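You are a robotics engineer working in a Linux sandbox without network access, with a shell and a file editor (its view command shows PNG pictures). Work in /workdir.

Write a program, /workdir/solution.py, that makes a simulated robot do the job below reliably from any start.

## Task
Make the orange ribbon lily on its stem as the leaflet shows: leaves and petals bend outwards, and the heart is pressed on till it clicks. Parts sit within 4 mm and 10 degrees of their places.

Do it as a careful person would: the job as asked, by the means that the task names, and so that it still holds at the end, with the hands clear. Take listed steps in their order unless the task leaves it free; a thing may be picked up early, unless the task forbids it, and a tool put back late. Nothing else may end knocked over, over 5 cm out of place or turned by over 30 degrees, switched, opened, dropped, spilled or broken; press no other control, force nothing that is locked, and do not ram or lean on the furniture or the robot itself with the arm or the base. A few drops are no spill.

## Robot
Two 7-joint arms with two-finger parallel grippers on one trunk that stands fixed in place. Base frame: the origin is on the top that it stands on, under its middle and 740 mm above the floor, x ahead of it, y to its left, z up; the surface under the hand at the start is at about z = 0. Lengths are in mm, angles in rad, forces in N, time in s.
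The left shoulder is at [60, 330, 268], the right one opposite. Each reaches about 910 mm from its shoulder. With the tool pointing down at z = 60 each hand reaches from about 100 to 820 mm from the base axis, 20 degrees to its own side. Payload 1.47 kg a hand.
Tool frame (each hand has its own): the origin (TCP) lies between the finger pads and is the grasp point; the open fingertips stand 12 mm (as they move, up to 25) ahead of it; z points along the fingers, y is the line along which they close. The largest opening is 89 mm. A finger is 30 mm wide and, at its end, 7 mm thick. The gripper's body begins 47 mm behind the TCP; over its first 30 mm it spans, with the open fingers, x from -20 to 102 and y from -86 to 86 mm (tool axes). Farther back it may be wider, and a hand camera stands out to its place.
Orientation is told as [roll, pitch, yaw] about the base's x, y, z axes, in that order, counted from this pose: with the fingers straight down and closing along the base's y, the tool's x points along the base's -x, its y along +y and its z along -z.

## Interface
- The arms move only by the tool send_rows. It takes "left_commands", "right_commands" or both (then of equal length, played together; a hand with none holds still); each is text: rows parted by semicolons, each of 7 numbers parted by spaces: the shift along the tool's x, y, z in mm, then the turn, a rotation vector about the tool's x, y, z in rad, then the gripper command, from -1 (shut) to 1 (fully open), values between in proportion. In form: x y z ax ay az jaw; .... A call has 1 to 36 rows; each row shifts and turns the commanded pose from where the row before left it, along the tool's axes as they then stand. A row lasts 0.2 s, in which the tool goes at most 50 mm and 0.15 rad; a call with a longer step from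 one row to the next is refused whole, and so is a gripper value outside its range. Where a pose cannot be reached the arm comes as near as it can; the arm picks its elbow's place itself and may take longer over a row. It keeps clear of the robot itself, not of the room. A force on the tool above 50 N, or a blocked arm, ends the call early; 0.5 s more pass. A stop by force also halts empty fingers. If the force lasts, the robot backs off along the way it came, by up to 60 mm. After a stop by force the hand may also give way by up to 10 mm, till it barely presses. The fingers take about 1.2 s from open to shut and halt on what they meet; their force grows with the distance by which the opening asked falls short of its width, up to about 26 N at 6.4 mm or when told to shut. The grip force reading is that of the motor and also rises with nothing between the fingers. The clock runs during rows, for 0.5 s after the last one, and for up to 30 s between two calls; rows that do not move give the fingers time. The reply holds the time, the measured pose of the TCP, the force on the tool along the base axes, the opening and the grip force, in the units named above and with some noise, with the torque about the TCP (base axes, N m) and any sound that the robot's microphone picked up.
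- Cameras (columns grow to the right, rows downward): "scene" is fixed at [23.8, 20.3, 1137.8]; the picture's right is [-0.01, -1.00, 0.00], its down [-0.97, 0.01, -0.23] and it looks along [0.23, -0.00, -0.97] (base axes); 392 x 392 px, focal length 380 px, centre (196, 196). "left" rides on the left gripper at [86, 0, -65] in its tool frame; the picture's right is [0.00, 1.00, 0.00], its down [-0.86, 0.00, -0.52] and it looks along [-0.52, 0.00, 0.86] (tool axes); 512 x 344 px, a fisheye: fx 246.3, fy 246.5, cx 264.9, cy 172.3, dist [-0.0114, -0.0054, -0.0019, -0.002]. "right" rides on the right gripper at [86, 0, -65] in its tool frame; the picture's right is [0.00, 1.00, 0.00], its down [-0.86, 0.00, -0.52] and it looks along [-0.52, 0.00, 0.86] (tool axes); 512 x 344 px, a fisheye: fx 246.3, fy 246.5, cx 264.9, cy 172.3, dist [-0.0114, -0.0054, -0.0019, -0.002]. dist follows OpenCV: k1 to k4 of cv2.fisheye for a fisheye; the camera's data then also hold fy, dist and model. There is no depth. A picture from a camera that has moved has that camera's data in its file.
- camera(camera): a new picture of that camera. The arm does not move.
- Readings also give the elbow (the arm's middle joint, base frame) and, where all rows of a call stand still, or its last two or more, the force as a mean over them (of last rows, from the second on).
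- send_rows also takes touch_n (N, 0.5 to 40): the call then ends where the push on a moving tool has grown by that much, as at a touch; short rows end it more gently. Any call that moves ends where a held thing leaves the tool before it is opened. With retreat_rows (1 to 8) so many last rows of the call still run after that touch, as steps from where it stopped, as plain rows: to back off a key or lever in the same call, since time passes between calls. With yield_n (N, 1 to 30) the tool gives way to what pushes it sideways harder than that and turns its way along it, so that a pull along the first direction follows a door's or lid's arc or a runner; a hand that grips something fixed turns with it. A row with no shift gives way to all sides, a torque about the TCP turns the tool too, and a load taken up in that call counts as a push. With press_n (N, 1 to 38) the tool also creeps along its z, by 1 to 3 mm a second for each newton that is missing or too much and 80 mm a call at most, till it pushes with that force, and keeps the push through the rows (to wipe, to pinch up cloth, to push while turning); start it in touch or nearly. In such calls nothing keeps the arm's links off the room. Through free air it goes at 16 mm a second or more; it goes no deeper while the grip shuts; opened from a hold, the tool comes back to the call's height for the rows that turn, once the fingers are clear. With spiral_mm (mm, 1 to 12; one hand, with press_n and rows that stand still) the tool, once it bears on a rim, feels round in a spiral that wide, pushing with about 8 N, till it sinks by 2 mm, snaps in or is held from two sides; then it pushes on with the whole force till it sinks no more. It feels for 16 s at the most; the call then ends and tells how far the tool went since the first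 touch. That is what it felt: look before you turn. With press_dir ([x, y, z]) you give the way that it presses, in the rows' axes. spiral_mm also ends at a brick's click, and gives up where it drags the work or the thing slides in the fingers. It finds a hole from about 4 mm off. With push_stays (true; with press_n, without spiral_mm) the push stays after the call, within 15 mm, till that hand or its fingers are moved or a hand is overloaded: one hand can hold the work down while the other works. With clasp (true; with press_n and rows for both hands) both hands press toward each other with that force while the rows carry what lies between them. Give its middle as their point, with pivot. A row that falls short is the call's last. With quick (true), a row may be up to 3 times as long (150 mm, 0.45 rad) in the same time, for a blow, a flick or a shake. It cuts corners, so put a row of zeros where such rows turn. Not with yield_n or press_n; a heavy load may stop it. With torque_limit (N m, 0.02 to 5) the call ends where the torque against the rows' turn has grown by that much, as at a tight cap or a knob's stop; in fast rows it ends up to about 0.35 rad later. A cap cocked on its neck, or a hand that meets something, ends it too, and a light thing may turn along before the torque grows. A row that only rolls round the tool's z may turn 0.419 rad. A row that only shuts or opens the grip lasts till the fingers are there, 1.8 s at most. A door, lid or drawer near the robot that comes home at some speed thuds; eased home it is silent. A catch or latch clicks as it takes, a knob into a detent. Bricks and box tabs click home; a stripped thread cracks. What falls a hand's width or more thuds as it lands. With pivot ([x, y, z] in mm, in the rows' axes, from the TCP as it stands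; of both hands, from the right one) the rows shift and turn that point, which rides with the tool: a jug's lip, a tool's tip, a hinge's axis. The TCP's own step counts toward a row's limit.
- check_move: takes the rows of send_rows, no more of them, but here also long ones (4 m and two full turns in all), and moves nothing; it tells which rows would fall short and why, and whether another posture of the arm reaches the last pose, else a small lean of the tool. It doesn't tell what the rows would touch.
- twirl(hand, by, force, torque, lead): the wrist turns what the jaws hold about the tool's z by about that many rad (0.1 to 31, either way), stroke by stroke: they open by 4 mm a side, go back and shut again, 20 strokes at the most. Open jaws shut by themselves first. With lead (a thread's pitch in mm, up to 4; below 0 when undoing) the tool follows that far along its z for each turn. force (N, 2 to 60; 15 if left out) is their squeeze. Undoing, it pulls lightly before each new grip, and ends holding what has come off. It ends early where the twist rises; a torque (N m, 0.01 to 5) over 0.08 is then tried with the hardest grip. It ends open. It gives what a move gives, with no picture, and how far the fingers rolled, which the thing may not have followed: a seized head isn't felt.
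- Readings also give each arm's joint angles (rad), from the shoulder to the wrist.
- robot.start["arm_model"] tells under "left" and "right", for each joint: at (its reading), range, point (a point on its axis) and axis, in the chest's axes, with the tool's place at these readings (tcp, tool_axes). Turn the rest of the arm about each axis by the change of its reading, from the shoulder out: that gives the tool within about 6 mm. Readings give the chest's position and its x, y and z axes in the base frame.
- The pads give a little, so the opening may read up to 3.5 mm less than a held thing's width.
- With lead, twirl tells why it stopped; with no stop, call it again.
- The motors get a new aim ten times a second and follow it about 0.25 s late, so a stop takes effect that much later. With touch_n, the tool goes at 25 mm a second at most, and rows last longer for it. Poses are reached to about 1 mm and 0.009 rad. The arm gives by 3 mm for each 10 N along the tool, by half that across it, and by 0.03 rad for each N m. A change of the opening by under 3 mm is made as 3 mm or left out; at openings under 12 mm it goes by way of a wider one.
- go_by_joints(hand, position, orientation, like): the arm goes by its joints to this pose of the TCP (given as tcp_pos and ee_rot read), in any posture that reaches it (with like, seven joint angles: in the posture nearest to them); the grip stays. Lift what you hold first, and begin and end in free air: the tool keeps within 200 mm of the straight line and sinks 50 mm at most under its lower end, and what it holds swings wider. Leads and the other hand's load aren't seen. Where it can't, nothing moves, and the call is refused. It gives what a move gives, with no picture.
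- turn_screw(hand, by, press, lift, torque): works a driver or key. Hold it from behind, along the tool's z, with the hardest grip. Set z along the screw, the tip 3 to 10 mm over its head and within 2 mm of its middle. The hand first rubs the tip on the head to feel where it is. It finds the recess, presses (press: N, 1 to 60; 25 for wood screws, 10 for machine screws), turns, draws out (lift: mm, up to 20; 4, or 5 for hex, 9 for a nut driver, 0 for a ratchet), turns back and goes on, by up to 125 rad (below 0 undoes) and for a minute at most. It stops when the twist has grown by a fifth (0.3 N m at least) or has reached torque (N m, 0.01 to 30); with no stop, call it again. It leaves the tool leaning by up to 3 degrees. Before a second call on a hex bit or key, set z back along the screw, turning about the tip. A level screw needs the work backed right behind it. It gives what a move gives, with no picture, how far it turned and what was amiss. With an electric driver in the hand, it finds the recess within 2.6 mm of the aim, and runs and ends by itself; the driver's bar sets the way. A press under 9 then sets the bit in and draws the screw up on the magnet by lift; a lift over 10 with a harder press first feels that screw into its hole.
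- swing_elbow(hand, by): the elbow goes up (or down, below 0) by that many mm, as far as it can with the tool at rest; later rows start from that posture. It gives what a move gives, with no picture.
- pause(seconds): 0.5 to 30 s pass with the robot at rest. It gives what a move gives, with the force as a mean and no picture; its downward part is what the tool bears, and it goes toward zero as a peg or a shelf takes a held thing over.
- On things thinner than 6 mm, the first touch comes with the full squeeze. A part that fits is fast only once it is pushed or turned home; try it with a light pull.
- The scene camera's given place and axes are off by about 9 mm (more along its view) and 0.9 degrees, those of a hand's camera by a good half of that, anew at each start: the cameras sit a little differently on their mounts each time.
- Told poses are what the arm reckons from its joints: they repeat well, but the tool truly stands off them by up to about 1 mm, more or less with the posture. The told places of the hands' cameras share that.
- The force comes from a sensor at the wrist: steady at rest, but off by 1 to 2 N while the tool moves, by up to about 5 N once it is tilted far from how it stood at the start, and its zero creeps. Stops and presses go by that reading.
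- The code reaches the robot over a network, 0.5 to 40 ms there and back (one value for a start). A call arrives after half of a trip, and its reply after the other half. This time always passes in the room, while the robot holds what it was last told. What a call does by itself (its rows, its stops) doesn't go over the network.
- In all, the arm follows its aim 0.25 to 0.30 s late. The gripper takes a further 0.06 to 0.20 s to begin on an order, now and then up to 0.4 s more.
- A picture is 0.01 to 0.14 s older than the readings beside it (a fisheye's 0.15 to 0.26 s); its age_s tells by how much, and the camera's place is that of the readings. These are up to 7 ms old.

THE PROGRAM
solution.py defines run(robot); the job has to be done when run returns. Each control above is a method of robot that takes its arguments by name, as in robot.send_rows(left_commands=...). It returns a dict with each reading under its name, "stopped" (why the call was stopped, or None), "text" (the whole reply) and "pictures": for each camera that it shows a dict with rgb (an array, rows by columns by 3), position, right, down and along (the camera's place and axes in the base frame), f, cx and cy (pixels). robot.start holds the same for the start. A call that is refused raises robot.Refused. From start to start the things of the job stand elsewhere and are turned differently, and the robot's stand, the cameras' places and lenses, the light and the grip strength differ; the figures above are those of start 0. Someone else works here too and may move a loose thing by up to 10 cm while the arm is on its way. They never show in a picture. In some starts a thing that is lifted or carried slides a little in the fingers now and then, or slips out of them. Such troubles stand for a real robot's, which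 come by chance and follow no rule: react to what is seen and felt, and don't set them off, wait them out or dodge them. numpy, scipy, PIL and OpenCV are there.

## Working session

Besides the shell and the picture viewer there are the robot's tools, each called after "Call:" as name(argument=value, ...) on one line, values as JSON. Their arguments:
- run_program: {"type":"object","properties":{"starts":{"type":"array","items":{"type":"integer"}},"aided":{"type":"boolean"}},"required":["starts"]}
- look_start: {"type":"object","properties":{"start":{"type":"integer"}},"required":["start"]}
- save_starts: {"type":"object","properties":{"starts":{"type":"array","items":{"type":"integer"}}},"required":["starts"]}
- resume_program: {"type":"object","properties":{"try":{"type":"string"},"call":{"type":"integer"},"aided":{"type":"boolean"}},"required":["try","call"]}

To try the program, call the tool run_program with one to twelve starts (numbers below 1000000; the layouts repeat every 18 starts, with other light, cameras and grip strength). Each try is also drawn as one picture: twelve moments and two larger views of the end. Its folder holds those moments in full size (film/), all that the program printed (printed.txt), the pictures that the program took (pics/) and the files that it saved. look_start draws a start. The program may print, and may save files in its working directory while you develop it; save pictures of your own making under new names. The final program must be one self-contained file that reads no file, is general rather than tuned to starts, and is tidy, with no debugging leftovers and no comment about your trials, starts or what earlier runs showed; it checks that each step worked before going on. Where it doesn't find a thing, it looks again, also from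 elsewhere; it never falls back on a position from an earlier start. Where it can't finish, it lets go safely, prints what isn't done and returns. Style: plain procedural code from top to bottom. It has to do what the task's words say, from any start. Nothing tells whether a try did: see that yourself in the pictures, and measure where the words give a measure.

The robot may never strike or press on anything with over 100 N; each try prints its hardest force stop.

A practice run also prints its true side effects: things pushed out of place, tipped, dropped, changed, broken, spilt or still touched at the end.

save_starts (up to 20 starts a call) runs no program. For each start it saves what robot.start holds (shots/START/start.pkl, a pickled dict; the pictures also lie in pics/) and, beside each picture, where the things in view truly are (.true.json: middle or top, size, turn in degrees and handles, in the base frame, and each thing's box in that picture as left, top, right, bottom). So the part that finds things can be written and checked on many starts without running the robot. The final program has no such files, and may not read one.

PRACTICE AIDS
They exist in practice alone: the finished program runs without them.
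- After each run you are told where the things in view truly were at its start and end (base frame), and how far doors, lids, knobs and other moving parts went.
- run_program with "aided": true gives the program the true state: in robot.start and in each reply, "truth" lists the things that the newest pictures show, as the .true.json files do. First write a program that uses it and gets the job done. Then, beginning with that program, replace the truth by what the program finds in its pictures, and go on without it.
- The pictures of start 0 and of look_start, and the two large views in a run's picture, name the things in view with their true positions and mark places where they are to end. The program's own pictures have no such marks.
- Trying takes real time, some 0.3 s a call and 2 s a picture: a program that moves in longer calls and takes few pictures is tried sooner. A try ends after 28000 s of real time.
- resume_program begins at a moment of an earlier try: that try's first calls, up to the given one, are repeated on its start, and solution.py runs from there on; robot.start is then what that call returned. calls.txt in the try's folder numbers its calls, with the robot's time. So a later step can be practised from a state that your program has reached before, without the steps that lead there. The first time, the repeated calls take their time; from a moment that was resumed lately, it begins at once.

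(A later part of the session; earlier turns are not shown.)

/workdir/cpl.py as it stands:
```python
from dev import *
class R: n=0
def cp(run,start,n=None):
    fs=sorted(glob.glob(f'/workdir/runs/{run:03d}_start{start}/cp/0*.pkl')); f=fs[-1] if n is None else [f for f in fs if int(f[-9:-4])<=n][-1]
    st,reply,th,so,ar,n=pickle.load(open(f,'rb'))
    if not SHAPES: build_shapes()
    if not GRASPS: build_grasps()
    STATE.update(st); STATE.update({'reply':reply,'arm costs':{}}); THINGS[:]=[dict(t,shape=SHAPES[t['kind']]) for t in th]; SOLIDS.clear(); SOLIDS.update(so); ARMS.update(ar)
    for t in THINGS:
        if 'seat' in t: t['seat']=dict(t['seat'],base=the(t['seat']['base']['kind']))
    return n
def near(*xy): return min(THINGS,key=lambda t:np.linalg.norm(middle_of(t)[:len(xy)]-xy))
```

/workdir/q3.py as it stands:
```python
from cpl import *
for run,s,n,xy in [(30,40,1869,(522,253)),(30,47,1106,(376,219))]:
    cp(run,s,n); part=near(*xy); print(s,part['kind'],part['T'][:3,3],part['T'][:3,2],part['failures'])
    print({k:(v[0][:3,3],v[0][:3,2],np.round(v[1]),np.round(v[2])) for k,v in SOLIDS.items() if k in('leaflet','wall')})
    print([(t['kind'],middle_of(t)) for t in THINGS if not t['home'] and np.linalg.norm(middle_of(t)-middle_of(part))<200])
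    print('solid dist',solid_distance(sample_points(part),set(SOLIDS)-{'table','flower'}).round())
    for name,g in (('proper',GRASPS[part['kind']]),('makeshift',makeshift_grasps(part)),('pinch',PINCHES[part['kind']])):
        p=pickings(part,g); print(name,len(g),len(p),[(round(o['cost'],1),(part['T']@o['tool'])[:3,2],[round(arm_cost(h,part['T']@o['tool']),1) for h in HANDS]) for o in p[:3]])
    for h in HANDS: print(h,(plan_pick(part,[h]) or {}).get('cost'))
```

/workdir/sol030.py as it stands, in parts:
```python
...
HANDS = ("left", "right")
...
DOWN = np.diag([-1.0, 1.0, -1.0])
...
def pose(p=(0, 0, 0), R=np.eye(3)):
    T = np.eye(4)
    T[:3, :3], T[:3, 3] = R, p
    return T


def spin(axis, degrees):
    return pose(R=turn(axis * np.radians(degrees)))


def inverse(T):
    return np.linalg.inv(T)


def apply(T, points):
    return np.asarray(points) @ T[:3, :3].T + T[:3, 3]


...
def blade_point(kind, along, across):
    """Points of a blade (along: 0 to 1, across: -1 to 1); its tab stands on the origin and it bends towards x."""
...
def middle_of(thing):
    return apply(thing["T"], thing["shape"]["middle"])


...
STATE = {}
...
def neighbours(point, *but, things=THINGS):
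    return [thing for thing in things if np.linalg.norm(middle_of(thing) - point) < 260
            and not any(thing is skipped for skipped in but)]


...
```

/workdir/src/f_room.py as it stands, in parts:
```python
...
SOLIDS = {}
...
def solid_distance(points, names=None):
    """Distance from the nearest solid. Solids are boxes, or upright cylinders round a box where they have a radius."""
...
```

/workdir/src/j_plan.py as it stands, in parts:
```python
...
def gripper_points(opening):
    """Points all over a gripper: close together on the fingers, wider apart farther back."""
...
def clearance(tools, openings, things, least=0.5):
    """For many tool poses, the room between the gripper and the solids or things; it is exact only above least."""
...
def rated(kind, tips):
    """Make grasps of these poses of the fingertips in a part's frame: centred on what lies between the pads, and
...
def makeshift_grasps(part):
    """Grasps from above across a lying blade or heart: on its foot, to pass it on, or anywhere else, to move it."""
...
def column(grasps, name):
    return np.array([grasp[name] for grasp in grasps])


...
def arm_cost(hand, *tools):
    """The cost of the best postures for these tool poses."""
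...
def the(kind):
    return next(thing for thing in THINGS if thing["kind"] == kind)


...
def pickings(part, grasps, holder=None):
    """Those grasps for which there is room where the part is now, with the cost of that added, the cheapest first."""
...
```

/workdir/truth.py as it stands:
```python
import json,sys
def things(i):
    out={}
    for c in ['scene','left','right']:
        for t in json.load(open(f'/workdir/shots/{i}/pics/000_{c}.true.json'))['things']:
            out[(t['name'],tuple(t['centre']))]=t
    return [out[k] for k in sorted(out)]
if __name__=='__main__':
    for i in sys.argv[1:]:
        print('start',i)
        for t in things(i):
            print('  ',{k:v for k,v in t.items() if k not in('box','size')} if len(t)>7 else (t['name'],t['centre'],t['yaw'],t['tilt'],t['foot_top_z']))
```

```bash
cd /workdir && OMP_NUM_THREADS=1 python q3.py 2>&1 | cut -c1-600; cat src/c_shapes.py | sed -n 1,147p
```

```text
40 upright petal [540.51 280.1   32.92] [-0.27 -0.74 -0.61] 3
{'leaflet': (array([585.1 , 239.81, 101.02]), array([-0.87, -0.02,  0.5 ]), array([-300., -186., -250.]), array([185., 207.,   3.])), 'wall': (array([0., 0., 0.]), array([0., 0., 1.]), array([  718., -2000.,  -100.]), array([2000, 2000, 2000]))}
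[('upright petal', array([522.54, 253.46,  17.53]))]
solid dist [ 0.  2.  4.  5.  9. 13. -1.  0.  2.  7. 10. 15.  1.  1. -1.  1.]
proper 1020 0 []
makeshift 2420 0 []
pinch 488 0 []
left None
right None
47 wide petal [343.38 205.88  25.34] [ 0.49  0.19 -0.85] 4
{'leaflet': (array([582.5 ,  91.04, 107.12]), array([-0.87, -0.  ,  0.5 ]), array([-300., -165., -250.]), array([199., 227.,   3.])), 'wall': (array([0., 0., 0.]), array([0., 0., 1.]), array([  722., -2000.,  -100.]), array([2000, 2000, 2000]))}
[('wide rack', array([354.34, 409.85,   7.68])), ('upright petal', array([269.75,  51.69,   2.96])), ('wide petal', array([376.74, 218.98,  16.75]))]
solid dist [84. 70. 65. 77. 67. 60. 62. 84. 84. 77. 60. 82. 65. 86. 85. 85.]
proper 970 0 []
makeshift 1876 0 []
pinch 488 0 []
left None
right None


# ---------------------------------------------------------------- the shapes of the things

PARTS = (["long leaf"] * 2 + ["short leaf"] * 2 + ["large ring", "small ring"] + ["wide petal"] * 6
         + ["upright petal"] * 4 + ["heart"])
# Length, bend at the root and at the tip in degrees, and half widths at the stations along the midrib.
STATIONS = (0, 0.1, 0.28, 0.5, 0.72, 0.9, 1)
BLADES = {"long leaf": (87.0, 23.9, 68.2, (4.0, 8.05, 12.13, 13.1, 9.8, 4.45, 0.45)),
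          "short leaf": (50.6, 39.7, 77.9, (3.7, 6.8, 9.9, 10.6, 8.03, 3.8, 0.68)),
          "wide petal": (64.8, 38.7, 76.6, (3.8, 8.9, 13.85, 15.12, 11.4, 5.28, 0.6)),
          "upright petal": (54.9, 17.3, 31.8, (3.6, 7.65, 11.25, 12.1, 9.1, 4.25, 0.6))}
# Radius, number of slots, their distance from the axis, and the radius of the hole's corners.
RINGS = {"large ring": (23.0, 6, 17.95, 5.4), "small ring": (14.5, 4, 10.15, 4.7)}
BUD = ((5.6, 19.0), (9.1, 24.0), (11.3, 29.5), (12.3, 35.0), (11.4, 38.0), (9.3, 40.2))
# To the touch the heart's bud is a ball.
BALL_RADIUS, BALL_MIDDLE = 11.7, 33.5
RACK_SLOTS = {"wide rack": [(x, y) for x in (-35, 50) for y in (-75, 0, 75)],
              "mixed rack": [(x, y) for x in (-45, 40) for y in (-87, -29, 29, 87)]}
RACK_HALF, RACK_HOLE = (128.0, 115.0), (-102, 0)
TAB, SLOT_DEPTH, RING_HEIGHT, RACK_HEIGHT = 11.0, 10.0, 13.0, 14.0
# The leaves' sockets by their turns about the stem: distance from it, bottom and top.
SOCKETS = {0: (20, 40.4, 53.4), 90: (7.1, 72.7, 85.5)}
SHOULDER, PIN_FOOT, PIN_TOP = 135.5, 160.6, 171.0
SHAPES = {}


def blade_point(kind, along, across):
    """Points of a blade (along: 0 to 1, across: -1 to 1); its tab stands on the origin and it bends towards x."""
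    length, root, tip, widths = BLADES[kind]
    root, tip = np.radians([root, tip])
    angle = root + (tip - root) * along
    radius = length / (tip - root)
    half = CubicSpline(STATIONS, widths)(along)
    cup = 0.26 * half * np.abs(across) ** 1.8
    x = radius * (np.cos(root) - np.cos(angle)) - cup * np.cos(angle)
    z = radius * (np.sin(angle) - np.sin(root)) + cup * np.sin(angle) + 18.3
    return np.stack(np.broadcast_arrays(x, half * across, z), -1)


def blade_pieces(kind):
    paint = GREEN if "leaf" in kind else RED
    along = (1 - np.cos(np.linspace(0, np.pi, 19))) / 4 + np.linspace(0, 0.5, 19)
    collar = [polygon(size, z, 12) * (2.0, 3.7, 1) for size, z in ((1, TAB), (1, 17.7), (0.4, 19.9))]
    return [loft(blade_point(kind, along[:, None], np.linspace(-1, 1, 7)), paint, False),
            loft(collar, paint), box((-1.2, -3, 0), (1.2, 3, TAB), GREEN)]


def ring_pieces(kind):
    radius, count, distance, hole = RINGS[kind]
    phase = 0.5 if count == 6 else 0
    top = RING_HEIGHT + 0.05
    pieces = [lathe([(radius - 2.3, 0), (radius, 3.1), (radius, RING_HEIGHT)], GREEN, 36),
              mark(polygon(hole, top, count, phase)), mark(polygon(hole, -0.05, count, phase)[::-1])]
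    return pieces + [placed(spin(Z, 360 / count * k), mark(oblong(distance, 0, 1.95, 3.8, top))) for k in range(count)]


def pot_pieces():
    pieces = [lathe([(53, 0), (62, 34.5), (62, 44.3), (56.8, 44.3), (56.8, 40.4)], CLAY, 48),
              lathe([(2.9, 40.4), (2.9, 127.3), (7, 133.9), (7, SHOULDER)], GREEN, 16),
              lathe([(4.65, SHOULDER), (4.65, 147.3)], GREEN, 6, 0.5),
              lathe([(3.75, 147.3), (3.75, PIN_FOOT)], GREEN, 4, 0.5),
              lathe([(2, PIN_FOOT), (2, PIN_TOP - 1), (1.2, PIN_TOP)], PLAIN, 12)]
    for angle in range(0, 360, 90):
        r, bottom, top = SOCKETS[angle % 180]
        pieces += [placed(spin(Z, angle), piece) for piece in
                   (box((r - 4.5, -6.15, bottom), (r + 4.5, 6.15, top)), mark(oblong(r, 0, 1.95, 3.75, top + 0.05)))]
    return pieces


def rack_pieces(kind):
    top = RACK_HEIGHT + 0.05
    pieces = [loft([oblong(0, 0, *RACK_HALF, z) for z in (0, RACK_HEIGHT)], PLAIN)]
    pieces += [mark(oblong(x, y, 1.9, 3.9, top)) for x, y in RACK_SLOTS[kind]]
    return pieces + [mark(polygon(5.8, top, 16) + (*RACK_HOLE, 0))] * (kind == "mixed rack")


def patches(shape, count=64):
    """A mesh cut down to a few spots of equal area, with their normals and paints."""
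    corners = shape["V"][shape["F"]]
    area = np.linalg.norm(np.cross(corners[:, 1] - corners[:, 0], corners[:, 2] - corners[:, 0]), axis=1) / 2
    area *= shape["paint"] != PLAIN
    face = np.searchsorted(np.cumsum(area), (np.arange(count) + 0.5) / count * area.sum())
    shares = np.random.default_rng(0).dirichlet((2, 2, 2), count)
    sheet = np.isin(face, np.flatnonzero(shape["sheet"]))
    return dict(points=np.einsum("nk,nkd->nd", shares, corners[face]), paint=shape["paint"][face],
                normal=shape["normal"][face] * np.where(sheet, 1, 0.5)[:, None] * area.sum() / count)


def surface_points(shape, spacing):
    """Points all over a mesh, about that far apart."""
    corners = shape["V"][shape["F"]]
    size = np.linalg.norm(corners - np.roll(corners, 1, 1), axis=2).max(1)
    counts = np.ceil(2 * size / spacing).astype(int)
    points = [shape["V"]]
    for count in np.unique(counts):
        shares = np.array([(i, j, count - i - j) for i in range(count + 1) for j in range(count + 1 - i)]) / count
        points.append((shares @ corners[counts == count]).reshape(-1, 3))
    points = np.vstack(points)
    return points[np.unique(np.round(points / spacing), axis=0, return_index=True)[1]]


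def build_shapes():
    pieces = {kind: blade_pieces(kind) for kind in BLADES}
    pieces.update({kind: ring_pieces(kind) for kind in RINGS})
    pieces["heart"] = [lathe([(5, 0), (5, 19.6)], GREEN, 16), lathe(BUD, RED, 16)]
    pieces["pot"] = pot_pieces()
    pieces.update({kind: rack_pieces(kind) for kind in RACK_SLOTS})
    for kind in pieces:
        shape = SHAPES[kind] = mesh(pieces[kind])
        if kind not in RACK_SLOTS:
            shape["sheet"] = np.arange(len(shape["F"])) < len(pieces[kind][0][1]) * (kind in BLADES)
            shape["points"], shape["patches"] = surface_points(shape, 2.0), patches(shape)
            shape["beads"] = surface_points(shape, 12.0)
            shape["colour"] = np.bincount(shape["patches"]["paint"]).argmax()
    ball = [(BALL_RADIUS * np.sin(angle), BALL_MIDDLE - BALL_RADIUS * np.cos(angle)) for angle in np.radians(range(30, 180, 12))]
    SHAPES["heart"]["points"] = surface_points(mesh([lathe([(5, 0), *ball], PLAIN, 24)]), 2.0)


def thing_at(kind, T):
    return dict(kind=kind, shape=SHAPES[kind], T=T, home=kind == "pot", failures=0)


def middle_of(thing):
    return apply(thing["T"], thing["shape"]["middle"])


def sample_points(thing):
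    return apply(thing["T"], thing["shape"]["patches"]["points"][::4])


def fingertip(opening):
    """How far the fingertips stand ahead of the TCP: they swing forward as they shut."""
    return np.sqrt(55 ** 2 - (opening / 2 - 9) ** 2) - 30


def gripper_boxes(opening):
    """Low and high corners of the boxes that make up a gripper, in its tool frame; the two fingers come first."""
    y, tip = opening / 2, fingertip(opening)
    finger = [((-16, y, tip - 38), (16, y + 7, tip)), ((-8, y, tip - 50), (8, y + 13, tip - 11)),
              ((-14, min(y, 10), tip - 75), (14, y + 24, tip - 36)), ((-8, 0, -70), (8, y + 47, tip - 52))]
    boxes = []
    for low, high in finger:
        boxes += [(low, high), ((low[0], -high[1], low[2]), (high[0], -low[1], high[2]))]
    boxes += [((-22, -53, -80), (29, 53, -46)), ((-38, -53, -150), (38, 53, -70)), ((-59, -16, -117), (0, 16, -79)),
              ((70, -17, -97), (112, 17, -56)), ((0, -12, -150), (100, 12, -85)), ((-42, -56, -280), (42, 42, -150))]
    return np.array(boxes, float)
```

```bash
cd /workdir && cat src/i_find.py src/l_survey.py
```

```text
# ---------------------------------------------------------------- finding things

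THINGS = []
FREE = (20, 20, 20, 10, 10, 10)
FLAT = (0.03, 0.03, 10, 10, 10, 2)


def agreement(views, masks, points, within=520):
    """For each point, the share of the views that show it in which it lies on their mask."""
    hits, shown = np.zeros(points.shape[:-1]), np.zeros(points.shape[:-1])
    for view, mask in zip(views, masks):
        index = pixel_index(view, points)
        clear = view["open"][index] & (np.linalg.norm(points - view["camera"][:3, 3], axis=-1) < within)
        hits += clear * mask[index]
        shown += clear
    return hits / np.maximum(shown, 2)


def level_grid(height, step):
    return np.dstack(np.broadcast_arrays(np.arange(-40, 900, step)[:, None], np.arange(-900, 900, step), float(height)))


def best_views(views, point, count):
    """The nearest views that show the point freely."""
    around = point + 12 * np.vstack([np.eye(3), -np.eye(3)])
    showing = [view for view in views if view["open"][pixel_index(view, around)].all()]
    return sorted(showing, key=lambda view: np.linalg.norm(view["camera"][:3, 3] - point))[:count]


def channels(view):
    return cv2.GaussianBlur(view["rgb"], (0, 0), 1).transpose(2, 0, 1)


def merit_of(thing):
    return thing["merit"]


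def best_fit(candidates, views, reaches, give, standing=()):
    """Fit each candidate, and return the one whose edges are found best."""
    for thing in candidates:
        seen = fit([thing], [dict(view) for view in views], reaches, [give], standing)
        found, sought = seen.sum((0, 1))
        thing.update(support=support(seen), sought=sought, merit=1.5 * found - 0.5 * sought)
    return max(candidates, key=merit_of)


def find_pot(views):
    """The pot, found by its soil and its rim, and turned so that its sockets and the parts on it lie on their paints."""
    grid = level_grid(42, 4)
    soil = agreement(views, [(g > r - 4) & (b < 0.8 * g) & (g < 150) for r, g, b in map(channels, views)], grid)
    clay = agreement(views, [view["paint"][..., CLAY] > 0.5 for view in views], grid)
    radius = 4 * np.hypot(*np.mgrid[-16:17, -16:17])
    disc, rim = radius < 54, abs(radius - 59.5) < 2.5
    filled = cv2.filter2D(soil, -1, disc / disc.sum()) + cv2.filter2D(clay - soil, -1, rim / rim.sum())
    centre = grid.reshape(-1, 3)[filled.argmax()]
    views = best_views(views, centre + 20 * Z, 6)
    if len(views) < 2:
        return None
    pot = best_fit([thing_at("pot", pose(centre * (1, 1, 0)))], views, (8, 5, 3), (0.03, 0.03, 0.03, 10, 10, 2))
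    sockets = np.array([(x, y, 0) for x in (-2.5, 0, 2.5) for y in (-5, 0, 5)])
    groups = [(np.vstack([sockets + p for p in ((20, 0, 52), (-20, 0, 52), (0, 8, 84), (0, -8, 84))]), GREEN)]
    seated = [dict(thing, T=inverse(the("pot")["T"]) @ thing["T"]) for thing in at_home() if thing["kind"] != "pot"]
    groups += [(sample_points(thing), thing["shape"]["colour"]) for thing in seated]
    turned = np.array([pot["T"] @ spin(Z, yaw) for yaw in range(360)])
    score = sum(agreement(views, [view["paint"][..., paint] for view in views], np.array([apply(T, points) for T in turned])).mean(1)
                for points, paint in groups)
    yaw = np.argmax(score + 0.15 * turned[:, :3, 0] @ the("pot")["T"][:3, 0] if seated else score)
    seated = [dict(thing, T=turned[yaw] @ thing["T"]) for thing in seated]
    pot = best_fit([thing_at("pot", turned[yaw] @ spin(Z, more)) for more in (-8, 0, 8)], views, (3, 2, 2, 1.5), FLAT, seated)
    return pot if pot["support"] > 0.4 else None


def find_racks(views):
    step = 3
    grid = level_grid(RACK_HEIGHT, step)
    masks = [(np.abs(r - b) < 0.17 * g) & (g > 70) & (g < 190) for r, g, b in map(channels, views)]
    wood = agreement(views, [wooden(view) for view in views], grid)
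    grey = agreement(views, masks, grid) - 2 * wood
    offsets = np.dstack(np.meshgrid(*[np.arange(-195, 196, step)] * 2, 0, indexing="ij")).reshape(131, 131, 3)
    scores, yaws = [], np.arange(-45, 45, 3)
    for yaw in yaws:
        beyond = (np.abs(apply(spin(Z, -yaw), offsets)[..., :2]) - RACK_HALF).max(2)
        top, border = beyond < 0, (beyond > 8) & (beyond < 25)
        scores.append(cv2.filter2D(grey, -1, top / top.sum()) + cv2.filter2D(wood, -1, border / border.sum()))
    scores, racks = np.array(scores), []
    while len(racks) < 2 and scores.max() > 1.1:
        k, row, column = np.unravel_index(scores.argmax(), scores.shape)
        centre = grid[row, column] * (1, 1, 0)
        scores[:, np.linalg.norm(grid - centre, axis=2) < 220] = 0
        near = best_views(views, centre, 7)
        T = best_fit([thing_at("wide rack", pose(centre) @ spin(Z, yaws[k]))], near, (8, 5, 3, 2), FLAT)["T"]
        kinds = [kind for kind in RACK_SLOTS if not racks or kind != racks[0]["kind"]]
        candidates = [thing_at(kind, T @ spin(Z, yaw)) for kind in kinds for yaw in (0, 180)]
        racks.append(best_fit(candidates, near, (2, 1.5), FLAT))
    return racks


def wooden(view):
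    r, g, b = channels(view)
    return (r > 120) & (b < 0.8 * r) & (b > 0.45 * r) & (g > 0.76 * r) & (g < 0.94 * r)


def find_furniture(views, spots):
    """Mark as solids the leaflet, which is the plane with the most spots on it, and the wall right behind it."""
    grid = level_grid(0, 10)
    wood = agreement(views, [wooden(view) for view in views], grid, 700) > 0.5
    back = grid[wood.sum(1) > 15][-1, 0, 0] + 5
    spots = spots[box_distance(spots, (300, -500, 25), (back, 500, 330)) < 0]
    trios = spots[np.random.default_rng(0).integers(len(spots), size=(200, 3))]
    normals = unit(np.cross(trios[:, 1] - trios[:, 0], trios[:, 2] - trios[:, 0]))
    on = (np.abs(np.sum((spots - trios[:, :1]) * normals[:, None], 2)) < 3) & normals.any(1)[:, None]
    printed = spots[on[on.sum(1).argmax()]]
    normal = np.linalg.svd(printed - printed.mean(0), full_matrices=False)[2][2]
    board = frame(printed.mean(0), normal * np.sign(normal[2]), Z)
    printed = apply(inverse(board), printed)
    across = np.arange(-400, 401, 2)
    foot = apply(board, across[:, None] * Y + X * (12 - board[2, 3]) / board[2, 0])
    runs = ndimage.label(agreement(views, [~wooden(view) for view in views], foot, 700) > 0.8)[0]
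    width = np.r_[across[(runs == runs[len(runs) // 2]) & (runs > 0)], np.percentile(printed[:, 1], (1, 99))]
    top = np.percentile(printed[:, 0], 99) + 35
    SOLIDS["leaflet"] = board, (-300, width.min() - 3, -250), (top, width.max() + 3, 3), 0
    SOLIDS["wall"] = pose(), (min(back, apply(board, top * X)[0] + 40), -2000, -100), (2000, 2000, 2000), 0


def find_clutter(spots):
    """Mark as solids the heaps of spots above the top that belong to nothing known."""
    spots = spots[(spots[:, 2] > 18) & (spots[:, 2] < 300) & (spots[:, 0] > -40)]
    spots = spots[solid_distance(spots, [*FIXED, "wall", "leaflet"]) > 30]
    spots = spots[cKDTree([middle_of(thing)[:2] for thing in THINGS]).query(spots[:, :2])[0] > 100]
    spots = spots[cKDTree(spots).query_ball_point(spots, 40, return_length=True) > 3]
    while len(spots):
        heap = np.linalg.norm((spots - spots[0])[:, :2], axis=1) < 120
        SOLIDS[f"clutter {len(spots)}"] = pose(), spots[heap].min(0) * (1, 1, 0) - 55, spots[heap].max(0) + (55, 55, 35), 0
        spots = spots[~heap]


def telling_pixels(view, things):
    """The pixels that neither the gripper nor one of these known things accounts for."""
    triangles = [apply(thing["T"], thing["shape"]["V"])[thing["shape"]["F"]] for thing in things]
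    for k, thing in enumerate(things):
        if thing["kind"] in RACK_SLOTS:
            normal = thing["shape"]["normal"] @ thing["T"][:3, :3].T
            facing = np.sum(normal * (view["camera"][:3, 3] - triangles[k][:, 0]), 1) > 0
            triangles[k] = split(triangles[k][facing & (np.abs(normal[:, 2]) < 0.5)], 5)
    return view["open"] & ~silhouette(view, np.concatenate([np.zeros((0, 3, 3)), *triangles]), 1)


def split(triangles, rounds):
    """Cut long triangles in two again and again, so that they follow the fisheye's bent lines."""
    for _ in range(rounds):
        longest = np.linalg.norm(triangles - np.roll(triangles, -1, 1), axis=2).argmax(1)
        a, b, c = (triangles[np.arange(len(triangles)), (longest + k) % 3] for k in range(3))
        triangles = np.concatenate([np.stack([a, (a + b) / 2, c], 1), np.stack([(a + b) / 2, b, c], 1)])
    return triangles


def painted_cells(views, masks, low, high, size=3):
    """The middles of the cells of space within a box that lie on the masks of at least two views."""
    cells = [np.zeros(0, int)]
    for view, mask in zip(views, masks):
        ways = rays(view, np.argwhere(mask)[:, ::-1]).astype(np.float32)
        eye = view["camera"][:3, 3]
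        depths = np.arange(max(60, box_distance(eye, low, high)), 520, size, dtype=np.float32)
        points = (eye + ways * depths[:, None, None]).reshape(-1, 3)
        inside = np.round(points[np.all((points > low) & (points < high), 1)] / size).astype(int) + 500
        cells.append(np.unique(np.ravel_multi_index(inside.T, (1000,) * 3)))
    cells, counts = np.unique(np.concatenate(cells), return_counts=True)
    return (np.column_stack(np.unravel_index(cells[counts > 1], (1000,) * 3)) - 500.0) * size


def coverage(shape, views, maps, centres, turns):
    """For many poses of a mesh, the area in pixels that has its paint in the pictures, less the area that hasn't."""
    spots = shape["patches"]
    points = centres[:, None] + (spots["points"] - spots["points"].mean(0)) @ turns.transpose(0, 2, 1)
    normals = spots["normal"] @ turns.transpose(0, 2, 1)
    total = 0
    for view, image in zip(views, maps):
        sight = centres.mean(0) - view["camera"][:3, 3]
        area = (np.abs(normals @ unit(sight)) + 0.2 * np.linalg.norm(spots["normal"], axis=1)) * (view["focal"][0] / np.linalg.norm(sight)) ** 2
        total = total + np.sum(area * image[(*pixel_index(view, points), spots["paint"])], 1)
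    return total


def guesses(kind, views, centre, maps, stray):
    """Distinct poses of a part that cover its paint in the pictures well, with their coverage. Its middle is sought at a
    point, or as far round it as it may stray."""
    shape, generator = SHAPES[kind], np.random.default_rng(0)
    turns = Rotation.random((1500 if kind in BLADES else 300) * (1 + stray), random_state=0).as_matrix()
    centres = centre + generator.normal(0, stray / 2, (len(turns), 3))
    score = np.concatenate([coverage(shape, views, maps[0], centres[k::1 + stray], turns[k::1 + stray])[:, None]
                            for k in range(1 + stray)], 1).ravel()
    chosen = []
    for k in np.argsort(-score)[:200 + 20 * stray]:
        if len(chosen) < 14 + stray and all(differ(kind, turns[k], turns[j]) > 30 for j in chosen):
            chosen.append(k)
    turns, centres, rows = turns[chosen], centres[chosen], np.arange(len(chosen))
    for level, spread in ((0, 5), (0, 4), (0, 3), (1, 2), (1, 1.5), (1, 1), (1, 0.7)):
        nudges = generator.normal(0, spread, (len(chosen), 30, 6)) * (np.arange(30) > 0)[:, None]
        centres = centres[:, None] + nudges[..., :3]
        turns = turn(0.035 * nudges[..., 3:].reshape(-1, 3)).reshape(-1, 30, 3, 3) @ turns[:, None]
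        score = coverage(shape, views, maps[level], centres.reshape(-1, 3), turns.reshape(-1, 3, 3)).reshape(-1, 30)
        best = score.argmax(1)
        centres, turns, score = centres[rows, best], turns[rows, best], score[rows, best]
    chosen = []
    for k in np.argsort(-score):
        if len(chosen) < 4 + stray / 5 and all(differ(kind, turns[k], turns[j]) > 25 for j in chosen):
            chosen.append(k)
    pivot = shape["patches"]["points"].mean(0)
    return [(score[k], thing_at(kind, pose(centres[k], turns[k]) @ pose(-pivot))) for k in chosen]


def differ(kind, A, B):
    """The angle in degrees between two turns of a part; for round parts only their axes count."""
    cosine = (np.trace(A.T @ B) - 1) / 2 if kind in BLADES else A[:, 2] @ B[:, 2]
    return np.degrees(np.arccos(np.clip(cosine, -1, 1)))


def mark_solids():
    """Enter the racks and the room of the flower among the solids."""
    for thing in THINGS:
        if thing["kind"] in RACK_SLOTS:
            half = np.array([*RACK_HALF, RACK_HEIGHT])
            SOLIDS[thing["kind"]] = shifted(thing["T"], -thing["T"][2, 3] * Z), -half, half, 0
        if thing["kind"] == "pot":
            SOLIDS["flower"] = thing["T"], (0, 0, 0), (0, 0, 200), 70


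def whole_flower():
    """The pot and the parts on it as one thing."""
    pot = the("pot")["T"]
    pieces = [placed(inverse(pot) @ thing["T"], [thing["shape"][name] for name in ("V", "F", "paint")])
              for thing in at_home()]
    return dict(kind="flower", shape=mesh(pieces), T=pot)


def neighbours(point, *but, things=THINGS):
    return [thing for thing in things if np.linalg.norm(middle_of(thing) - point) < 260
            and not any(thing is skipped for skipped in but)]


def best_ring(ring, views, standing):
    """A ring looks much the same both ways up and at any turn, so try them all."""
    kind, flip = ring["kind"], pose(RING_HEIGHT * Z) @ spin(X, 180)
    level = pose(middle_of(ring) - RING_HEIGHT / 2 * Z)
    rings = [thing_at(kind, T @ way) for T in (ring["T"], level) for way in (pose(), flip)]
    best_fit(rings, views, (4, 3, 2), FREE, standing)
    rings = [thing_at(kind, ring["T"] @ spin(Z, 90 / RINGS[kind][1] * k)) for ring in rings for k in range(4)]
    return best_fit(rings, views[:4], (2.5, 2, 1.5), FREE, standing)


def end_to_end(blade):
    """A blade turned so that its tip and its root change places."""
    root, tip = blade_point(blade["kind"], np.array([0.0, 0.95]), 0.0)
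    chord = frame((root + tip) / 2, tip - root, Y)
    return thing_at(blade["kind"], blade["T"] @ chord @ spin(Y, 180) @ inverse(chord))


def identify(views, centre, kinds, standing, stray=0):
    """The part of one of these kinds that best explains what the pictures show near a point."""
    maps = [[], []]
    for view in views:
        image = (2 * view["paint"][..., :3] ** (1, 1, 2) - 1) * telling_pixels(view, standing)[..., None]
        scale = view["focal"][0] / np.linalg.norm(centre - view["camera"][:3, 3])
        for level, blur in zip(maps, (2.5, 0.8)):
            level.append(cv2.GaussianBlur(image + 0.4 * (blur > 1), (0, 0), blur * scale))
    ranked = sorted((guess for kind in kinds for guess in guesses(kind, views, centre, maps, stray)), key=lambda g: -g[0])
    candidates = [thing for score, thing in ranked[:6 + stray] if score > min(0.6 * ranked[0][0], ranked[0][0] - 150)]
    best = best_fit(candidates, views, (5, 3, 2, 2), FREE, standing)
    if best["kind"] in RINGS:
        best = best_ring(best, views, standing)
    if best["kind"] in BLADES:
        best = best_fit([best, end_to_end(best)], views, (4, 3, 2), FREE, standing)
    return best_fit([best], views, (2, 1.5), FREE, standing)


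def find_parts(views, wanted, known, low, high):
    """Those parts on the list that the views show within a box, besides the known things. The likeliest doubtful ones
    make up for those that are not shown clearly."""
    found, doubtful, wanted = [], [], list(wanted)
    telling = [telling_pixels(view, known) for view in views]
    for paint in (RED, GREEN):
        if not any(SHAPES[kind]["colour"] == paint for kind in wanted):
            continue
        painted = [cv2.dilate(view["paint"][..., paint], np.ones((2, 2))) > 0.45 for view in views]
        sure = [(view["paint"][..., paint] > 0.55) & tells for view, tells in zip(views, telling)]
        points = painted_cells(views, sure, low, high)
        points = points[(points[:, 2] < 70) | (solid_distance(points, ["flower"]) < 40)]
        points = points[agreement(views, painted, points) > 0.6]
        points = points[solid_distance(points, [name for name in SOLIDS if name not in ("table", "unknown", "flower", *RACK_SLOTS)]) > np.clip(points[:, 2] / 2, 3, 20)]
        for _ in range(len(wanted) + 12):
            kinds = [kind for kind in dict.fromkeys(wanted) if SHAPES[kind]["colour"] == paint]
            fresh = [mask & tells for mask, tells in zip(painted, telling)]
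            score = agreement(views, fresh, points) - 1.5 * (1 - agreement(views, painted, points))
            points, score = points[score > 0.1], score[score > 0.1]
            if not kinds or len(points) < 6:
                break
            links = cKDTree(points).sparse_distance_matrix(cKDTree(points), 6.5, output_type="coo_matrix")
            peak = np.bincount(links.row, score[links.col] ** 3).argmax()
            groups = connected_components(links, directed=False)[1]
            heap = (groups == groups[peak]) & (np.linalg.norm(points - points[peak], axis=1) < 50)
            centre = np.average(points[heap], 0, score[heap] ** 4)
            near = best_views(views, centre, 8)
            part = len(near) > 1 and identify(near, centre, kinds, neighbours(centre, things=known + found))
            if DEBUG: note('   heap', paint, heap.sum(), score[peak].round(2), centre, part and (part['kind'], round(part['support'], 2), round(part['merit']), middle_of(part)))
            if DEBUG and part: note('      fresh heap', agreement(views, fresh, sample_points(part)).mean().round(2))
            part = part and agreement(views, fresh, sample_points(part)).mean() > 0.15 and part
            if part and part["support"] > 0.6 and part["merit"] > 120:
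                found.append(part)
                wanted.remove(part["kind"])
                telling = [tells & telling_pixels(view, [part]) for view, tells in zip(views, telling)]
                heap &= np.linalg.norm(points - points[peak], axis=1) < 5
            elif part and part["support"] > 0.42 and part["merit"] > 70:
                doubtful.append(part)
            points = points[~heap]
    for part in sorted(doubtful, key=merit_of, reverse=True):
        if part["kind"] in wanted and all(np.linalg.norm(middle_of(part) - middle_of(thing)) > 25 for thing in known + found):
            found.append(part)
            wanted.remove(part["kind"])
    return found


def in_slot(part):
    """Does the part stand in a rack?"""
    return part["T"][2, 2] > 0.97 and part["T"][2, 3] < 8 and solid_distance(part["T"][:3, 3], racks_known()) < -1


def racks_known():
    return [name for name in SOLIDS if name in RACK_SLOTS]


def grounded(part):
    """A part's pose set down on what it rests on, and by how much it was seen too high."""
    T = part["T"]
    if part["kind"] == "heart":
        T = frame(T[:3, 3], T[:3, 2], Z if T[2, 2] < 0.9 else X)
    points = apply(T, part["shape"]["V"])
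    over_rack = solid_distance(points * (1, 1, 0), racks_known()) < -2
    above = T[2, 3] - 4 if in_slot(part) else np.min(points[:, 2] - RACK_HEIGHT * over_rack) - 0.3 * (part["kind"] in BLADES)
    above = above if abs(above) < 3 else 0.0
    return shifted(T, -above * Z), above


def missing(things):
    kinds = list(PARTS)
    for thing in things:
        if thing["kind"] in kinds:
            kinds.remove(thing["kind"])
    return kinds


def at_home():
    return [thing for thing in THINGS if thing["home"]]


def enter_parts(views, kinds, low, high, failures=0):
    """Find parts of these kinds within a box, and enter them among the things."""
    for part in find_parts(views, kinds, THINGS, np.maximum(low, (0, -800, 0)), np.minimum(high, (800, 800, 230))):
        THINGS.append(dict(part, T=grounded(part)[0], failures=failures))


# ---------------------------------------------------------------- looking the table over

# Where each hand looks from: x, y towards its own side, its turn, and how steeply the camera looks down.
LOOKOUTS = ((420, 70, 0, 55), (400, 60, 170, 70), (250, 120, -10, 85), (330, 250, -90, 60), (430, 220, 45, 60),
            (400, 330, 0, 75), (400, 360, 175, 75), (330, 430, 90, 70), (370, 600, 0, 80), (330, 600, -90, 65),
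            (290, 620, 170, 75), (180, 640, 90, 80))


def survey(height, stray):
    """Pictures of the whole top from both hands; with stray, from other spots than before."""
    views = []
    for hand in HANDS:
        park(other(hand))
        for x, y, yaw, steepness in LOOKOUTS + stray * STATE["chance"].uniform(-1, 1, (len(LOOKOUTS), 4)) * (60, 50, 30, 8):
            R = turn(Z * np.radians(yaw * side(hand))) @ turn(Y * np.radians(steepness - 59)) @ DOWN
            if go(hand, pose((x, y * side(hand), height), R)):
                views.append(look(hand))
    return views


def get_bearings():
    """Calibrate the cameras and find the pot, the racks, the furniture and the parts; tell whether the pot was found."""
    views = survey(290, 0)
    spots = calibrate(views)
    for hand in HANDS:
        find_fingers(hand, [view for view in views if view["hand"] == hand])
    for last_look in (False, False, True):
        pot, racks = find_pot(views), find_racks(views)
        if last_look or pot and len(racks) == len(RACK_SLOTS):
            break
        views = survey(320, 1)
    if not pot:
        return False
    THINGS.extend([pot, *racks])
    level = np.mean([thing["T"][2, 3] for thing in THINGS]) * Z
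    for hand in HANDS:
        STATE[hand]["shift"] = STATE[hand]["shift"] - level
    for thing in THINGS:
        thing["T"] = shifted(thing["T"], -level)
    for view in views:
        settle(view)
    find_furniture(views, spots - level)
    mark_solids()
    enter_parts(views, PARTS, -np.inf, (np.inf, np.inf, 70))
    find_clutter(spots - level)
    del SOLIDS["unknown"]
    return True
```

```bash
cd /workdir && cat > q4.py <<'E'
from cpl import *
def rand_grasps(part,n=4000):
    ch=STATE['chance']; pts=apply(part['T'],part['shape']['points'])
    tips=[]
    for p,yaw,lean,tilt,depth in zip(ch.choice(pts,n),ch.uniform(0,360,n),ch.uniform(-60,60,n),ch.uniform(-35,35,n),ch.uniform(3,9,n)):
        tips.append(pose(p)@spin(Z,yaw)@spin(Y,lean)@spin(X,tilt)@pose(R=DOWN)@pose(depth*Z))
    return rated(part['kind'],inverse(part['T'])@np.array(tips))
for run,s,n,xy in [(30,40,1869,(522,253)),(30,47,1106,(376,219))]:
    cp(run,s,n); part=near(*xy); print(s,part['kind'],the('pot')['T'][:3,3], apply(part['T'],blade_point(part['kind'],np.linspace(0,1,5),0.)).round().tolist(), part['T'][:3,:3].T)
    t=time.time(); g=rand_grasps(part); p=pickings(part,g); print(len(g),len(p),time.time()-t)
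    for o in p[:6]:
        T=part['T']@o['tool']; print('  ',round(o['cost'],1),round(o['width'],1),T[:3,3],T[:3,2],T[:3,1],[round(arm_cost(h,T),1) for h in HANDS])
    g=makeshift_grasps(part); tools=part['T']@column(g,'tool'); op=column(g,'opening')
    others=neighbours(middle_of(part),part)
    c=clearance(tools,op,others,-20); c0=clearance(tools,op,[],-20); print('max clear',c.max(),c0.max(),(c0>.7).sum())
E
OMP_NUM_THREADS=1 python q4.py
```

```text
40 upright petal [334.73 201.    -0.7 ] [[536.0, 267.0, 22.0], [528.0, 256.0, 16.0], [520.0, 246.0, 11.0], [512.0, 236.0, 7.0], [503.0, 227.0, 3.0]] [[-0.83 -0.14  0.54]
 [-0.48  0.66 -0.58]
 [-0.27 -0.74 -0.61]]
2089 0 1.0628881454467773
max clear -1.3903517184000513 -1.3903517184000513 0
47 wide petal [315.98 150.88  -0.21] [[352.0, 209.0, 10.0], [367.0, 215.0, 6.0], [382.0, 221.0, 4.0], [397.0, 227.0, 5.0], [412.0, 233.0, 9.0]] [[ 0.79  0.31  0.53]
 [ 0.37 -0.93  0.  ]
 [ 0.49  0.19 -0.85]]
2227 0 1.1290223598480225
max clear 0.0 18.188473855257282 912
```

```bash
cd /workdir && cat > q5.py <<'E'
from cpl import *
cp(30,47,1106); part=near(376,219)
g=makeshift_grasps(part); tools=part['T']@column(g,'tool'); op=column(g,'opening')
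others=neighbours(middle_of(part),part); c0=clearance(tools,op,[],-20); ok=c0>.7
for o in others:
    c=clearance(tools[ok],op[ok],[o],-20); print(o['kind'],middle_of(o),(c>.7).sum())
cp(30,40,1869); part=near(522,253)
g=makeshift_grasps(part); tools=part['T']@column(g,'tool'); op=column(g,'opening')
for n in SOLIDS:
    P=gripper_points(13)@tools[:,:3,:3].transpose(0,2,1)+tools[:,None,:3,3]
    d=solid_distance(P,[n]).min(1); print(n,(d>.7).sum(),d.max().round(1))
E
OMP_NUM_THREADS=1 python q5.py; ls runs/030_start47/ runs/030_start47/film
```

```text
pot [315.57 150.65  85.29] 0
wide rack [354.34 409.85   7.68] 912
upright petal [269.75  51.69   2.96] 912
wide petal [344.05 185.58 163.39] 320
wide petal [331.35 108.47 163.41] 674
wide petal [299.85 192.87 163.48] 203
wide petal [287.16 116.01 163.66] 637
wide petal [359.88 143.46 163.55] 480
small ring [315.58 150.48 154.67] 431
large ring [315.63 150.83 141.64] 291
short leaf [319.9  179.37  96.65] 288
long leaf [366.85 142.4   80.  ] 397
long leaf [264.38 159.21  79.83] 551
short leaf [310.73 122.4   96.31] 663
table 1814 27.5
stand 2420 531.7
pole 2420 562.6
camera 2420 965.2
left flange 2420 401.4
left foot 2420 417.7
right flange 2420 695.8
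right foot 2420 712.6
leaflet 19 2.4
wall 2318 192.7
flower 2203 132.8
mixed rack 2420 206.6
wide rack 2420 130.5
clutter 94 2420 707.2
clutter 73 2420 740.7
clutter 52 2420 803.9
clutter 5 2420 1036.0
runs/030_start47/:
calls.txt
cp
film
film.png
log.txt
pics
printed.txt
shots
solution.py
swings.pkl

runs/030_start47/film:
00_0s.png
01_49s.png
02_98s.png
03_243s.png
04_376s.png
05_604s.png
06_885s.png
07_1090s.png
08_1346s.png
09_1745s.png
10_2150s.png
11_2521s.png
```

```bash
cd /workdir && grep -l sliding runs/*/log.txt; grep -h -A4 sliding runs/*/log.txt | cut -c1-170 | head -40; grep -c "plan None" runs/02[4-9]*/log.txt runs/03*/log.txt | grep -v ":0"
```

```text
runs/014_start8/log.txt
runs/025_start26/log.txt
runs/027_start35/log.txt
runs/030_start44/log.txt
  752  1143    sliding [0.71 0.71 0.  ] [0.01 0.22 1.63] [ 0.89 -0.72  2.75]
  754  1145 PART heart [ 378.01 -360.09    8.7 ]  1
  764  1162    heap 1 483 1.0 [ 339.22 -393.33   11.18] ('heart', np.float64(0.71), 210, array([ 348.39, -385.95,    8.59]))
  764  1162    refit heart 0.71 [ 39.41 179.09] [ 348.39 -385.95    8.59]
  764  1162    above -0.13
--
  770  1172    sliding [0.71 0.71 0.  ] [0.37 0.14 1.4 ] [ 1.41 -0.65  2.19]
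  772  1174 PART heart [ 376.68 -357.67    8.72]  2
  783  1191    heap 1 521 1.0 [ 338.84 -393.55   11.64] ('heart', np.float64(0.78), 253, array([ 348.49, -386.47,    8.36]))
  783  1191    refit heart 0.78 [40.23 50.94] [ 348.49 -386.47    8.36]
  783  1191    above -0.64
--
  790  1202    sliding [0.71 0.71 0.  ] [-0.01  0.2   1.92] [ 0.75 -0.74  2.51]
--
  641  1476    sliding [-0.87  0.5   0.  ] [0.27 0.72 4.98] [1.51 2.08 4.68]
  643  1479 PART wide petal [226.96 495.6   -0.64]  0
  656  1504    refit wide petal 0.9 [3.11 0.81] [226.17 495.06   2.12]
  656  1504    above -0.25
  656  1518    plan ('left', True, np.float64(3.0), np.float64(30.5), array([-0.02,  0.08, -1.  ]))
--
  973  1422    sliding [-0.87 -0.5   0.  ] [-0.3  -0.69  6.14] [-0.18  0.73  2.89]
  975  1424 PART wide petal [345.89 290.32  28.77] slot 0
  990  1448    rack 0.71 [ 1.03 -0.58  0.24]
  990  1449    refit wide petal 0.87 [0.65 0.24] [347.33 289.66  29.27]
  990  1449    above 0.58
--
 1078  1583    sliding [-0.87 -0.5   0.  ] [ 0.1  -0.72  1.21] [ 0.04 -2.4   1.5 ]
 1080  1587 PART wide petal [299.67 138.49   2.03]  2
 1099  1612    rack 0.85 [ 0.3  -0.38  1.66]
 1099  1623    refit wide petal 0.85 [43.38 67.78] [335.06 145.62   3.18]
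 1099  1624    heap 1 273 0.67 [378.8  108.42  31.09] ('heart', np.float64(0.2), -60, array([387.05,  98.24,  46.99]))
--
  725  1192    sliding [-0.87  0.5   0.  ] [-0.11 -0.16  5.26] [ 1.33 -0.16  4.33]
  727  1194 PART wide petal [227.37 494.18   2.  ]  0
  744  1218    refit wide petal 0.88 [0.83 0.75] [226.89 494.55   1.55]
  744  1218    above -0.44
  744  1223    plan ('left', True, np.float64(3.0), np.float64(30.5), array([-0.02,  0.06, -1.  ]))
runs/025_start26/log.txt:1
runs/027_start35/log.txt:2
runs/030_start40/log.txt:4
runs/030_start44/log.txt:1
runs/030_start47/log.txt:12
```

```bash
cd /workdir && ls -d runs/02[89]* ; for r in runs/028* runs/029*; do echo $r; grep -v "EXPL\|heap\|feel" $r/log.txt | cut -c1-150 | tail -32; ls $r/cp; done
```

```text
runs/028_start34
runs/029_start34
runs/028_start34
01105.pkl
runs/029_start34
 1105     2 PART wide petal [529.75 392.46   2.41]  1
 1119    17    refit wide petal 0.94 [1.71 1.34] [529.13 393.7    1.67]
 1119    17    above -0.63
 1119    18    plan ('left', True, np.float64(7.4), np.float64(29.1), array([-0.14, -0.31, -0.94]))
 1125    24    still there wide petal 0.96 [192. 195.] [0.37 0.47 0.48]
 1130    27    at grasp [-0.69 -0.48 -0.17] [ 0.06 -0.09  0.14] 37.2 37.0
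 1131    28    gripped [ 0.1  -0.03  0.15] 29.6 29.1 28.0
 1134    31    holding left 29.6 True 3.3
 1139    35    still there flower 0.7 [616. 873.] [0.79 0.16 0.91]
 1156    59    register 3 0.67 [-0.12 -0.54  1.19] 0.2
 1156    60    held 0.85 [-2.27 -1.64  1.81] 5.8
 1156    60    measure 3 0.85 0.79 part [-0.    0.02  0.  ] 0.0 seat [ 0.18 -0.52 -0.38] 0.5
 1180    82    before release [ 0.13  0.42 -0.19] [-1.17  2.01  5.11] 29.6
 1181    84    released [-0.09 -0.1   0.16] 34.0
 1184    86    register 2 0.68 [-0.51  1.11  0.2 ] 0.4
 1184    86    occupant wide petal 0.91 155 True [-0.7  -0.04  0.16] [0.25 3.28 0.46]
01105.pkl
01184.pklgrep: runs/028_start34/log.txt: No such file or directory
```

```bash
cd /workdir && ls runs/029_start34 runs/029_start34/pics runs/028_start34; cat runs/029_start34/printed.txt | cut -c1-300 | head; cat sv.py dev.py
```

```text
runs/028_start34:
calls.txt
cp
film
film.png
pics
printed.txt
solution.py
swings.pkl

runs/029_start34:
calls.txt
cp
film
film.png
log.txt
pics
printed.txt
shots
solution.py
swings.pkl

runs/029_start34/pics:
1171_left.json
1171_left.png
1178_left.json
1178_left.png
1181_left.json
1181_left.png
1185_left.json
1185_left.png
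1191_left.json
1191_left.png
1205_left.json
1205_left.png
1213_right.json
1213_right.png
1221_right.json
1221_right.png
1222_left.json
1222_left.png
1250_right.json
1250_right.png
1251_left.json
1251_left.png
enough
refused 0 of 21 home 11 rounds 1 calls 1184 real 86
from dev import *
def load(f):
    views,things,standing,centre=pickle.load(open(f,'rb'))
    if not SHAPES: build_shapes()
    for v in views:
        v['rgb']=v['rgb'].astype(np.float32); v['paint']=paints(v['rgb'])
        rows,columns=np.indices(v['rgb'].shape[:2]); col=(v['paint'][...,RED]>.5)|(v['paint'][...,GREEN]>.9)
        v['open']=inside_picture(v,np.dstack([columns,rows]))&(col|~silhouette(v,v['cover'],2))
    for t in things+standing: t['shape']=SHAPES[t['kind']]
    return views,things,standing,centre
def draw2(view,things,size,scale,centre,standing=(),gamma=.7):
    c=project(view,np.array(centre,float))
    M=np.array([[1/scale,0,c[0]-size],[0,1/scale,c[1]-size]])
    im=cv2.warpAffine(255*(view['rgb']/255)**gamma,M,(int(2*size*scale),)*2,flags=cv2.INTER_CUBIC|cv2.WARP_INVERSE_MAP).clip(0,255).astype(np.uint8)[:,:,::-1].copy()
    for t in things:
        cover=np.concatenate([view['cover'],triangles_of([(s['shape'],s['T']) for s in list(things)+list(standing) if s is not t])])
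        pts,n,pa,_=outline(t["shape"],t["T"],view,cover,[],2.5)
        if not len(pts): continue
        px=project(view,apply(t['T'],pts)); o,tr=find_edges(view,px-EDGE_BIAS*n*(pa>0)[:,None],n,pa,1.5); ok=(np.abs(o)<.8)&(tr>.1)
        for u,k in zip((px-c+size)*scale,ok): cv2.circle(im,tuple(np.round(u*8).astype(int)),6,(255,255,0) if k else (255,0,255),-1,cv2.LINE_AA,3)
    return im
def find(spec):
    r,n=spec.split(':'); a,b=r.split('/')
    return sorted(glob.glob(f'/workdir/runs/{int(a):03d}_start{b}/shots/{int(n.rstrip("mr")):05d}_{n[-1] if n[-1] in "mr" else ""}*.pkl'))[0]
if __name__=='__main__':
    size=float(sys.argv[1]); px=int(sys.argv[2]); rows=[]
    for spec in sys.argv[3:]:
        views,things,standing,centre=load(find(spec)); centre=middle_of(things[0]) if centre is None else centre
        ims=[cv2.resize(draw2(v,things,size,px/2/size,centre,standing),(px,px)) for v in views[:3]]
        rows+=ims+[ims[0]*0]*(3-len(ims))
    sheet(rows,'v/a.png',3 if px>300 else 6)
import glob,pickle,time,os,sys
for f in sorted(glob.glob('/workdir/src/*.py')): exec(compile(open(f).read(),f,'exec'))
np.set_printoptions(precision=2,suppress=True,linewidth=170)
from truth import things as truth
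class Fake:
    def camera(s,camera): return {'pictures':{camera:s.pic}}
def logdir(i): return f'/workdir/runs/{"007" if i==0 else "008" if i<10 else "009"}_start{i}'
def survey_views(i):
    r=Fake(); r.start=pickle.load(open(f'/workdir/shots/{i}/start.pkl','rb')); begin(r); build_shapes(); V=[]
    for tag,h,p,rd in pickle.load(open(logdir(i)+'/log.pkl','rb'))[0]:
        if tag=='survey': r.pic=p; STATE['reply']=rd; V.append(look(h))
    return V
def calibrated(i):
    V=survey_views(i); f=f'/workdir/cache/cal{i}.pkl'
    if not os.path.exists(f):
        spots=calibrate(V)
        for h in HANDS: find_fingers(h,[v for v in V if v['hand']==h])
        pickle.dump((spots,[v['told'] for v in V],{h:STATE[h] for h in HANDS}),open(f,'wb'))
    spots,told,st=pickle.load(open(f,"rb")); [STATE[h].update(st[h]) for h in HANDS]
    for v,t in zip(V,told): v['told']=t; settle(v)
    return V,spots
def draw(view,things,size=70,scale=4,centre=None,standing=(),gamma=1,text=None):
    c=project(view,middle_of(things[0])) if centre is None else np.array(centre) if len(centre)==2 else project(view,np.array(centre))
    M=np.array([[1/scale,0,c[0]-size],[0,1/scale,c[1]-size]])
    im=cv2.warpAffine(255*(view['rgb']/255)**gamma,M,(int(2*size*scale),)*2,flags=cv2.INTER_CUBIC|cv2.WARP_INVERSE_MAP).clip(0,255).astype(np.uint8)[:,:,::-1].copy()
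    for t in things:
        cover=np.concatenate([view['cover'],triangles_of([(s['shape'],s['T']) for s in list(things)+list(standing) if s is not t])])
        pts,n,pa,_=outline(t["shape"],t["T"],view,cover,[],2); uv=(project(view,apply(t['T'],pts))-c+size)*scale
        for u,k in zip(uv,pa): cv2.circle(im,tuple(np.round(u*8).astype(int)),5,(255,255,0) if k else (0,255,255),-1,cv2.LINE_AA,3)
    if text: cv2.putText(im,text,(2,12),0,.4,(255,255,255),1)
    return im
def sheet(ims,out,cols):
    ims=list(ims)
    while len(ims)%cols: ims.append(ims[0]*0)
    cv2.imwrite(out,np.vstack([np.hstack(ims[i:i+cols]) for i in range(0,len(ims),cols)]))
DEBUG=False
PARTS=['long leaf']*2+['short leaf']*2+['large ring','small ring']+['wide petal']*6+['upright petal']*4+['heart']
def scene(i):
    V,spots=calibrated(i); f=f'/workdir/cache/sc{i}.pkl'; THINGS.clear()
    if not os.path.exists(f):
        T=[find_pot(V)]+find_racks(V); pickle.dump([(t['kind'],t['T']) for t in T],open(f,'wb'))
    THINGS.extend(thing_at(*t) for t in pickle.load(open(f,'rb')))
    level=np.mean([t['T'][2,3] for t in THINGS])
    for h in HANDS: STATE[h]['shift']=STATE[h]['shift']-level*Z
    for t in THINGS: t['T'][2,3]-=level
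    for v in V: settle(v)
    find_furniture(V,spots-level*Z)
    return V
NAME={'long':'long leaf','shor':'short leaf','larg':'large ring','smal':'small ring','wide':'wide petal','upri':'upright petal','flow':'pot'}
def compare(i):
    bad=[]
    for t in truth(i):
        k=NAME.get(t['name'][:4],'heart'); c=[p for p in THINGS if p['kind']==k]
        if not c: bad.append(('missing',k,t['centre'])); continue
        p=min(c,key=lambda p:np.linalg.norm(middle_of(p)-t['centre'])); R=p['T'][:3,:3]
        d=np.linalg.norm(middle_of(p)-t['centre']); tilt=np.degrees(np.arccos(R[2,2])); yaw=np.degrees(np.arctan2(R[1,0],R[0,0])); per=360 if k in BLADES else {'pot':180,'large ring':60,'small ring':90}.get(k,.1)
        dy=(yaw-t['yaw']-45*(k=='small ring')+per/2)%per-per/2
        if d>4 or abs(tilt-t['tilt'])>5 or abs(dy)>5: bad.append((k,t['centre'],round(d,1).item(),t['tilt'],round(tilt),round(dy),round(p.get('support',1),2)))
    return bad
def world(i):
    V=scene(i); THINGS.extend(thing_at(*t) for t in pickle.load(open(f'/workdir/cache/parts{i}.pkl','rb')))
    for p in THINGS[3:]:
        W=apply(p['T'],p['shape']['V']); 
        if abs(W[:,2].min())<2.5: p['T'][2,3]-=W[:,2].min()-.3
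        if p['kind']=='heart': p['T']=frame(p['T'][:3,3],p['T'][:3,2],Z)
    mark_solids(); SOLIDS.pop('unknown')
    if not GRASPS: build_grasps()
    return V
LAST=[]
```

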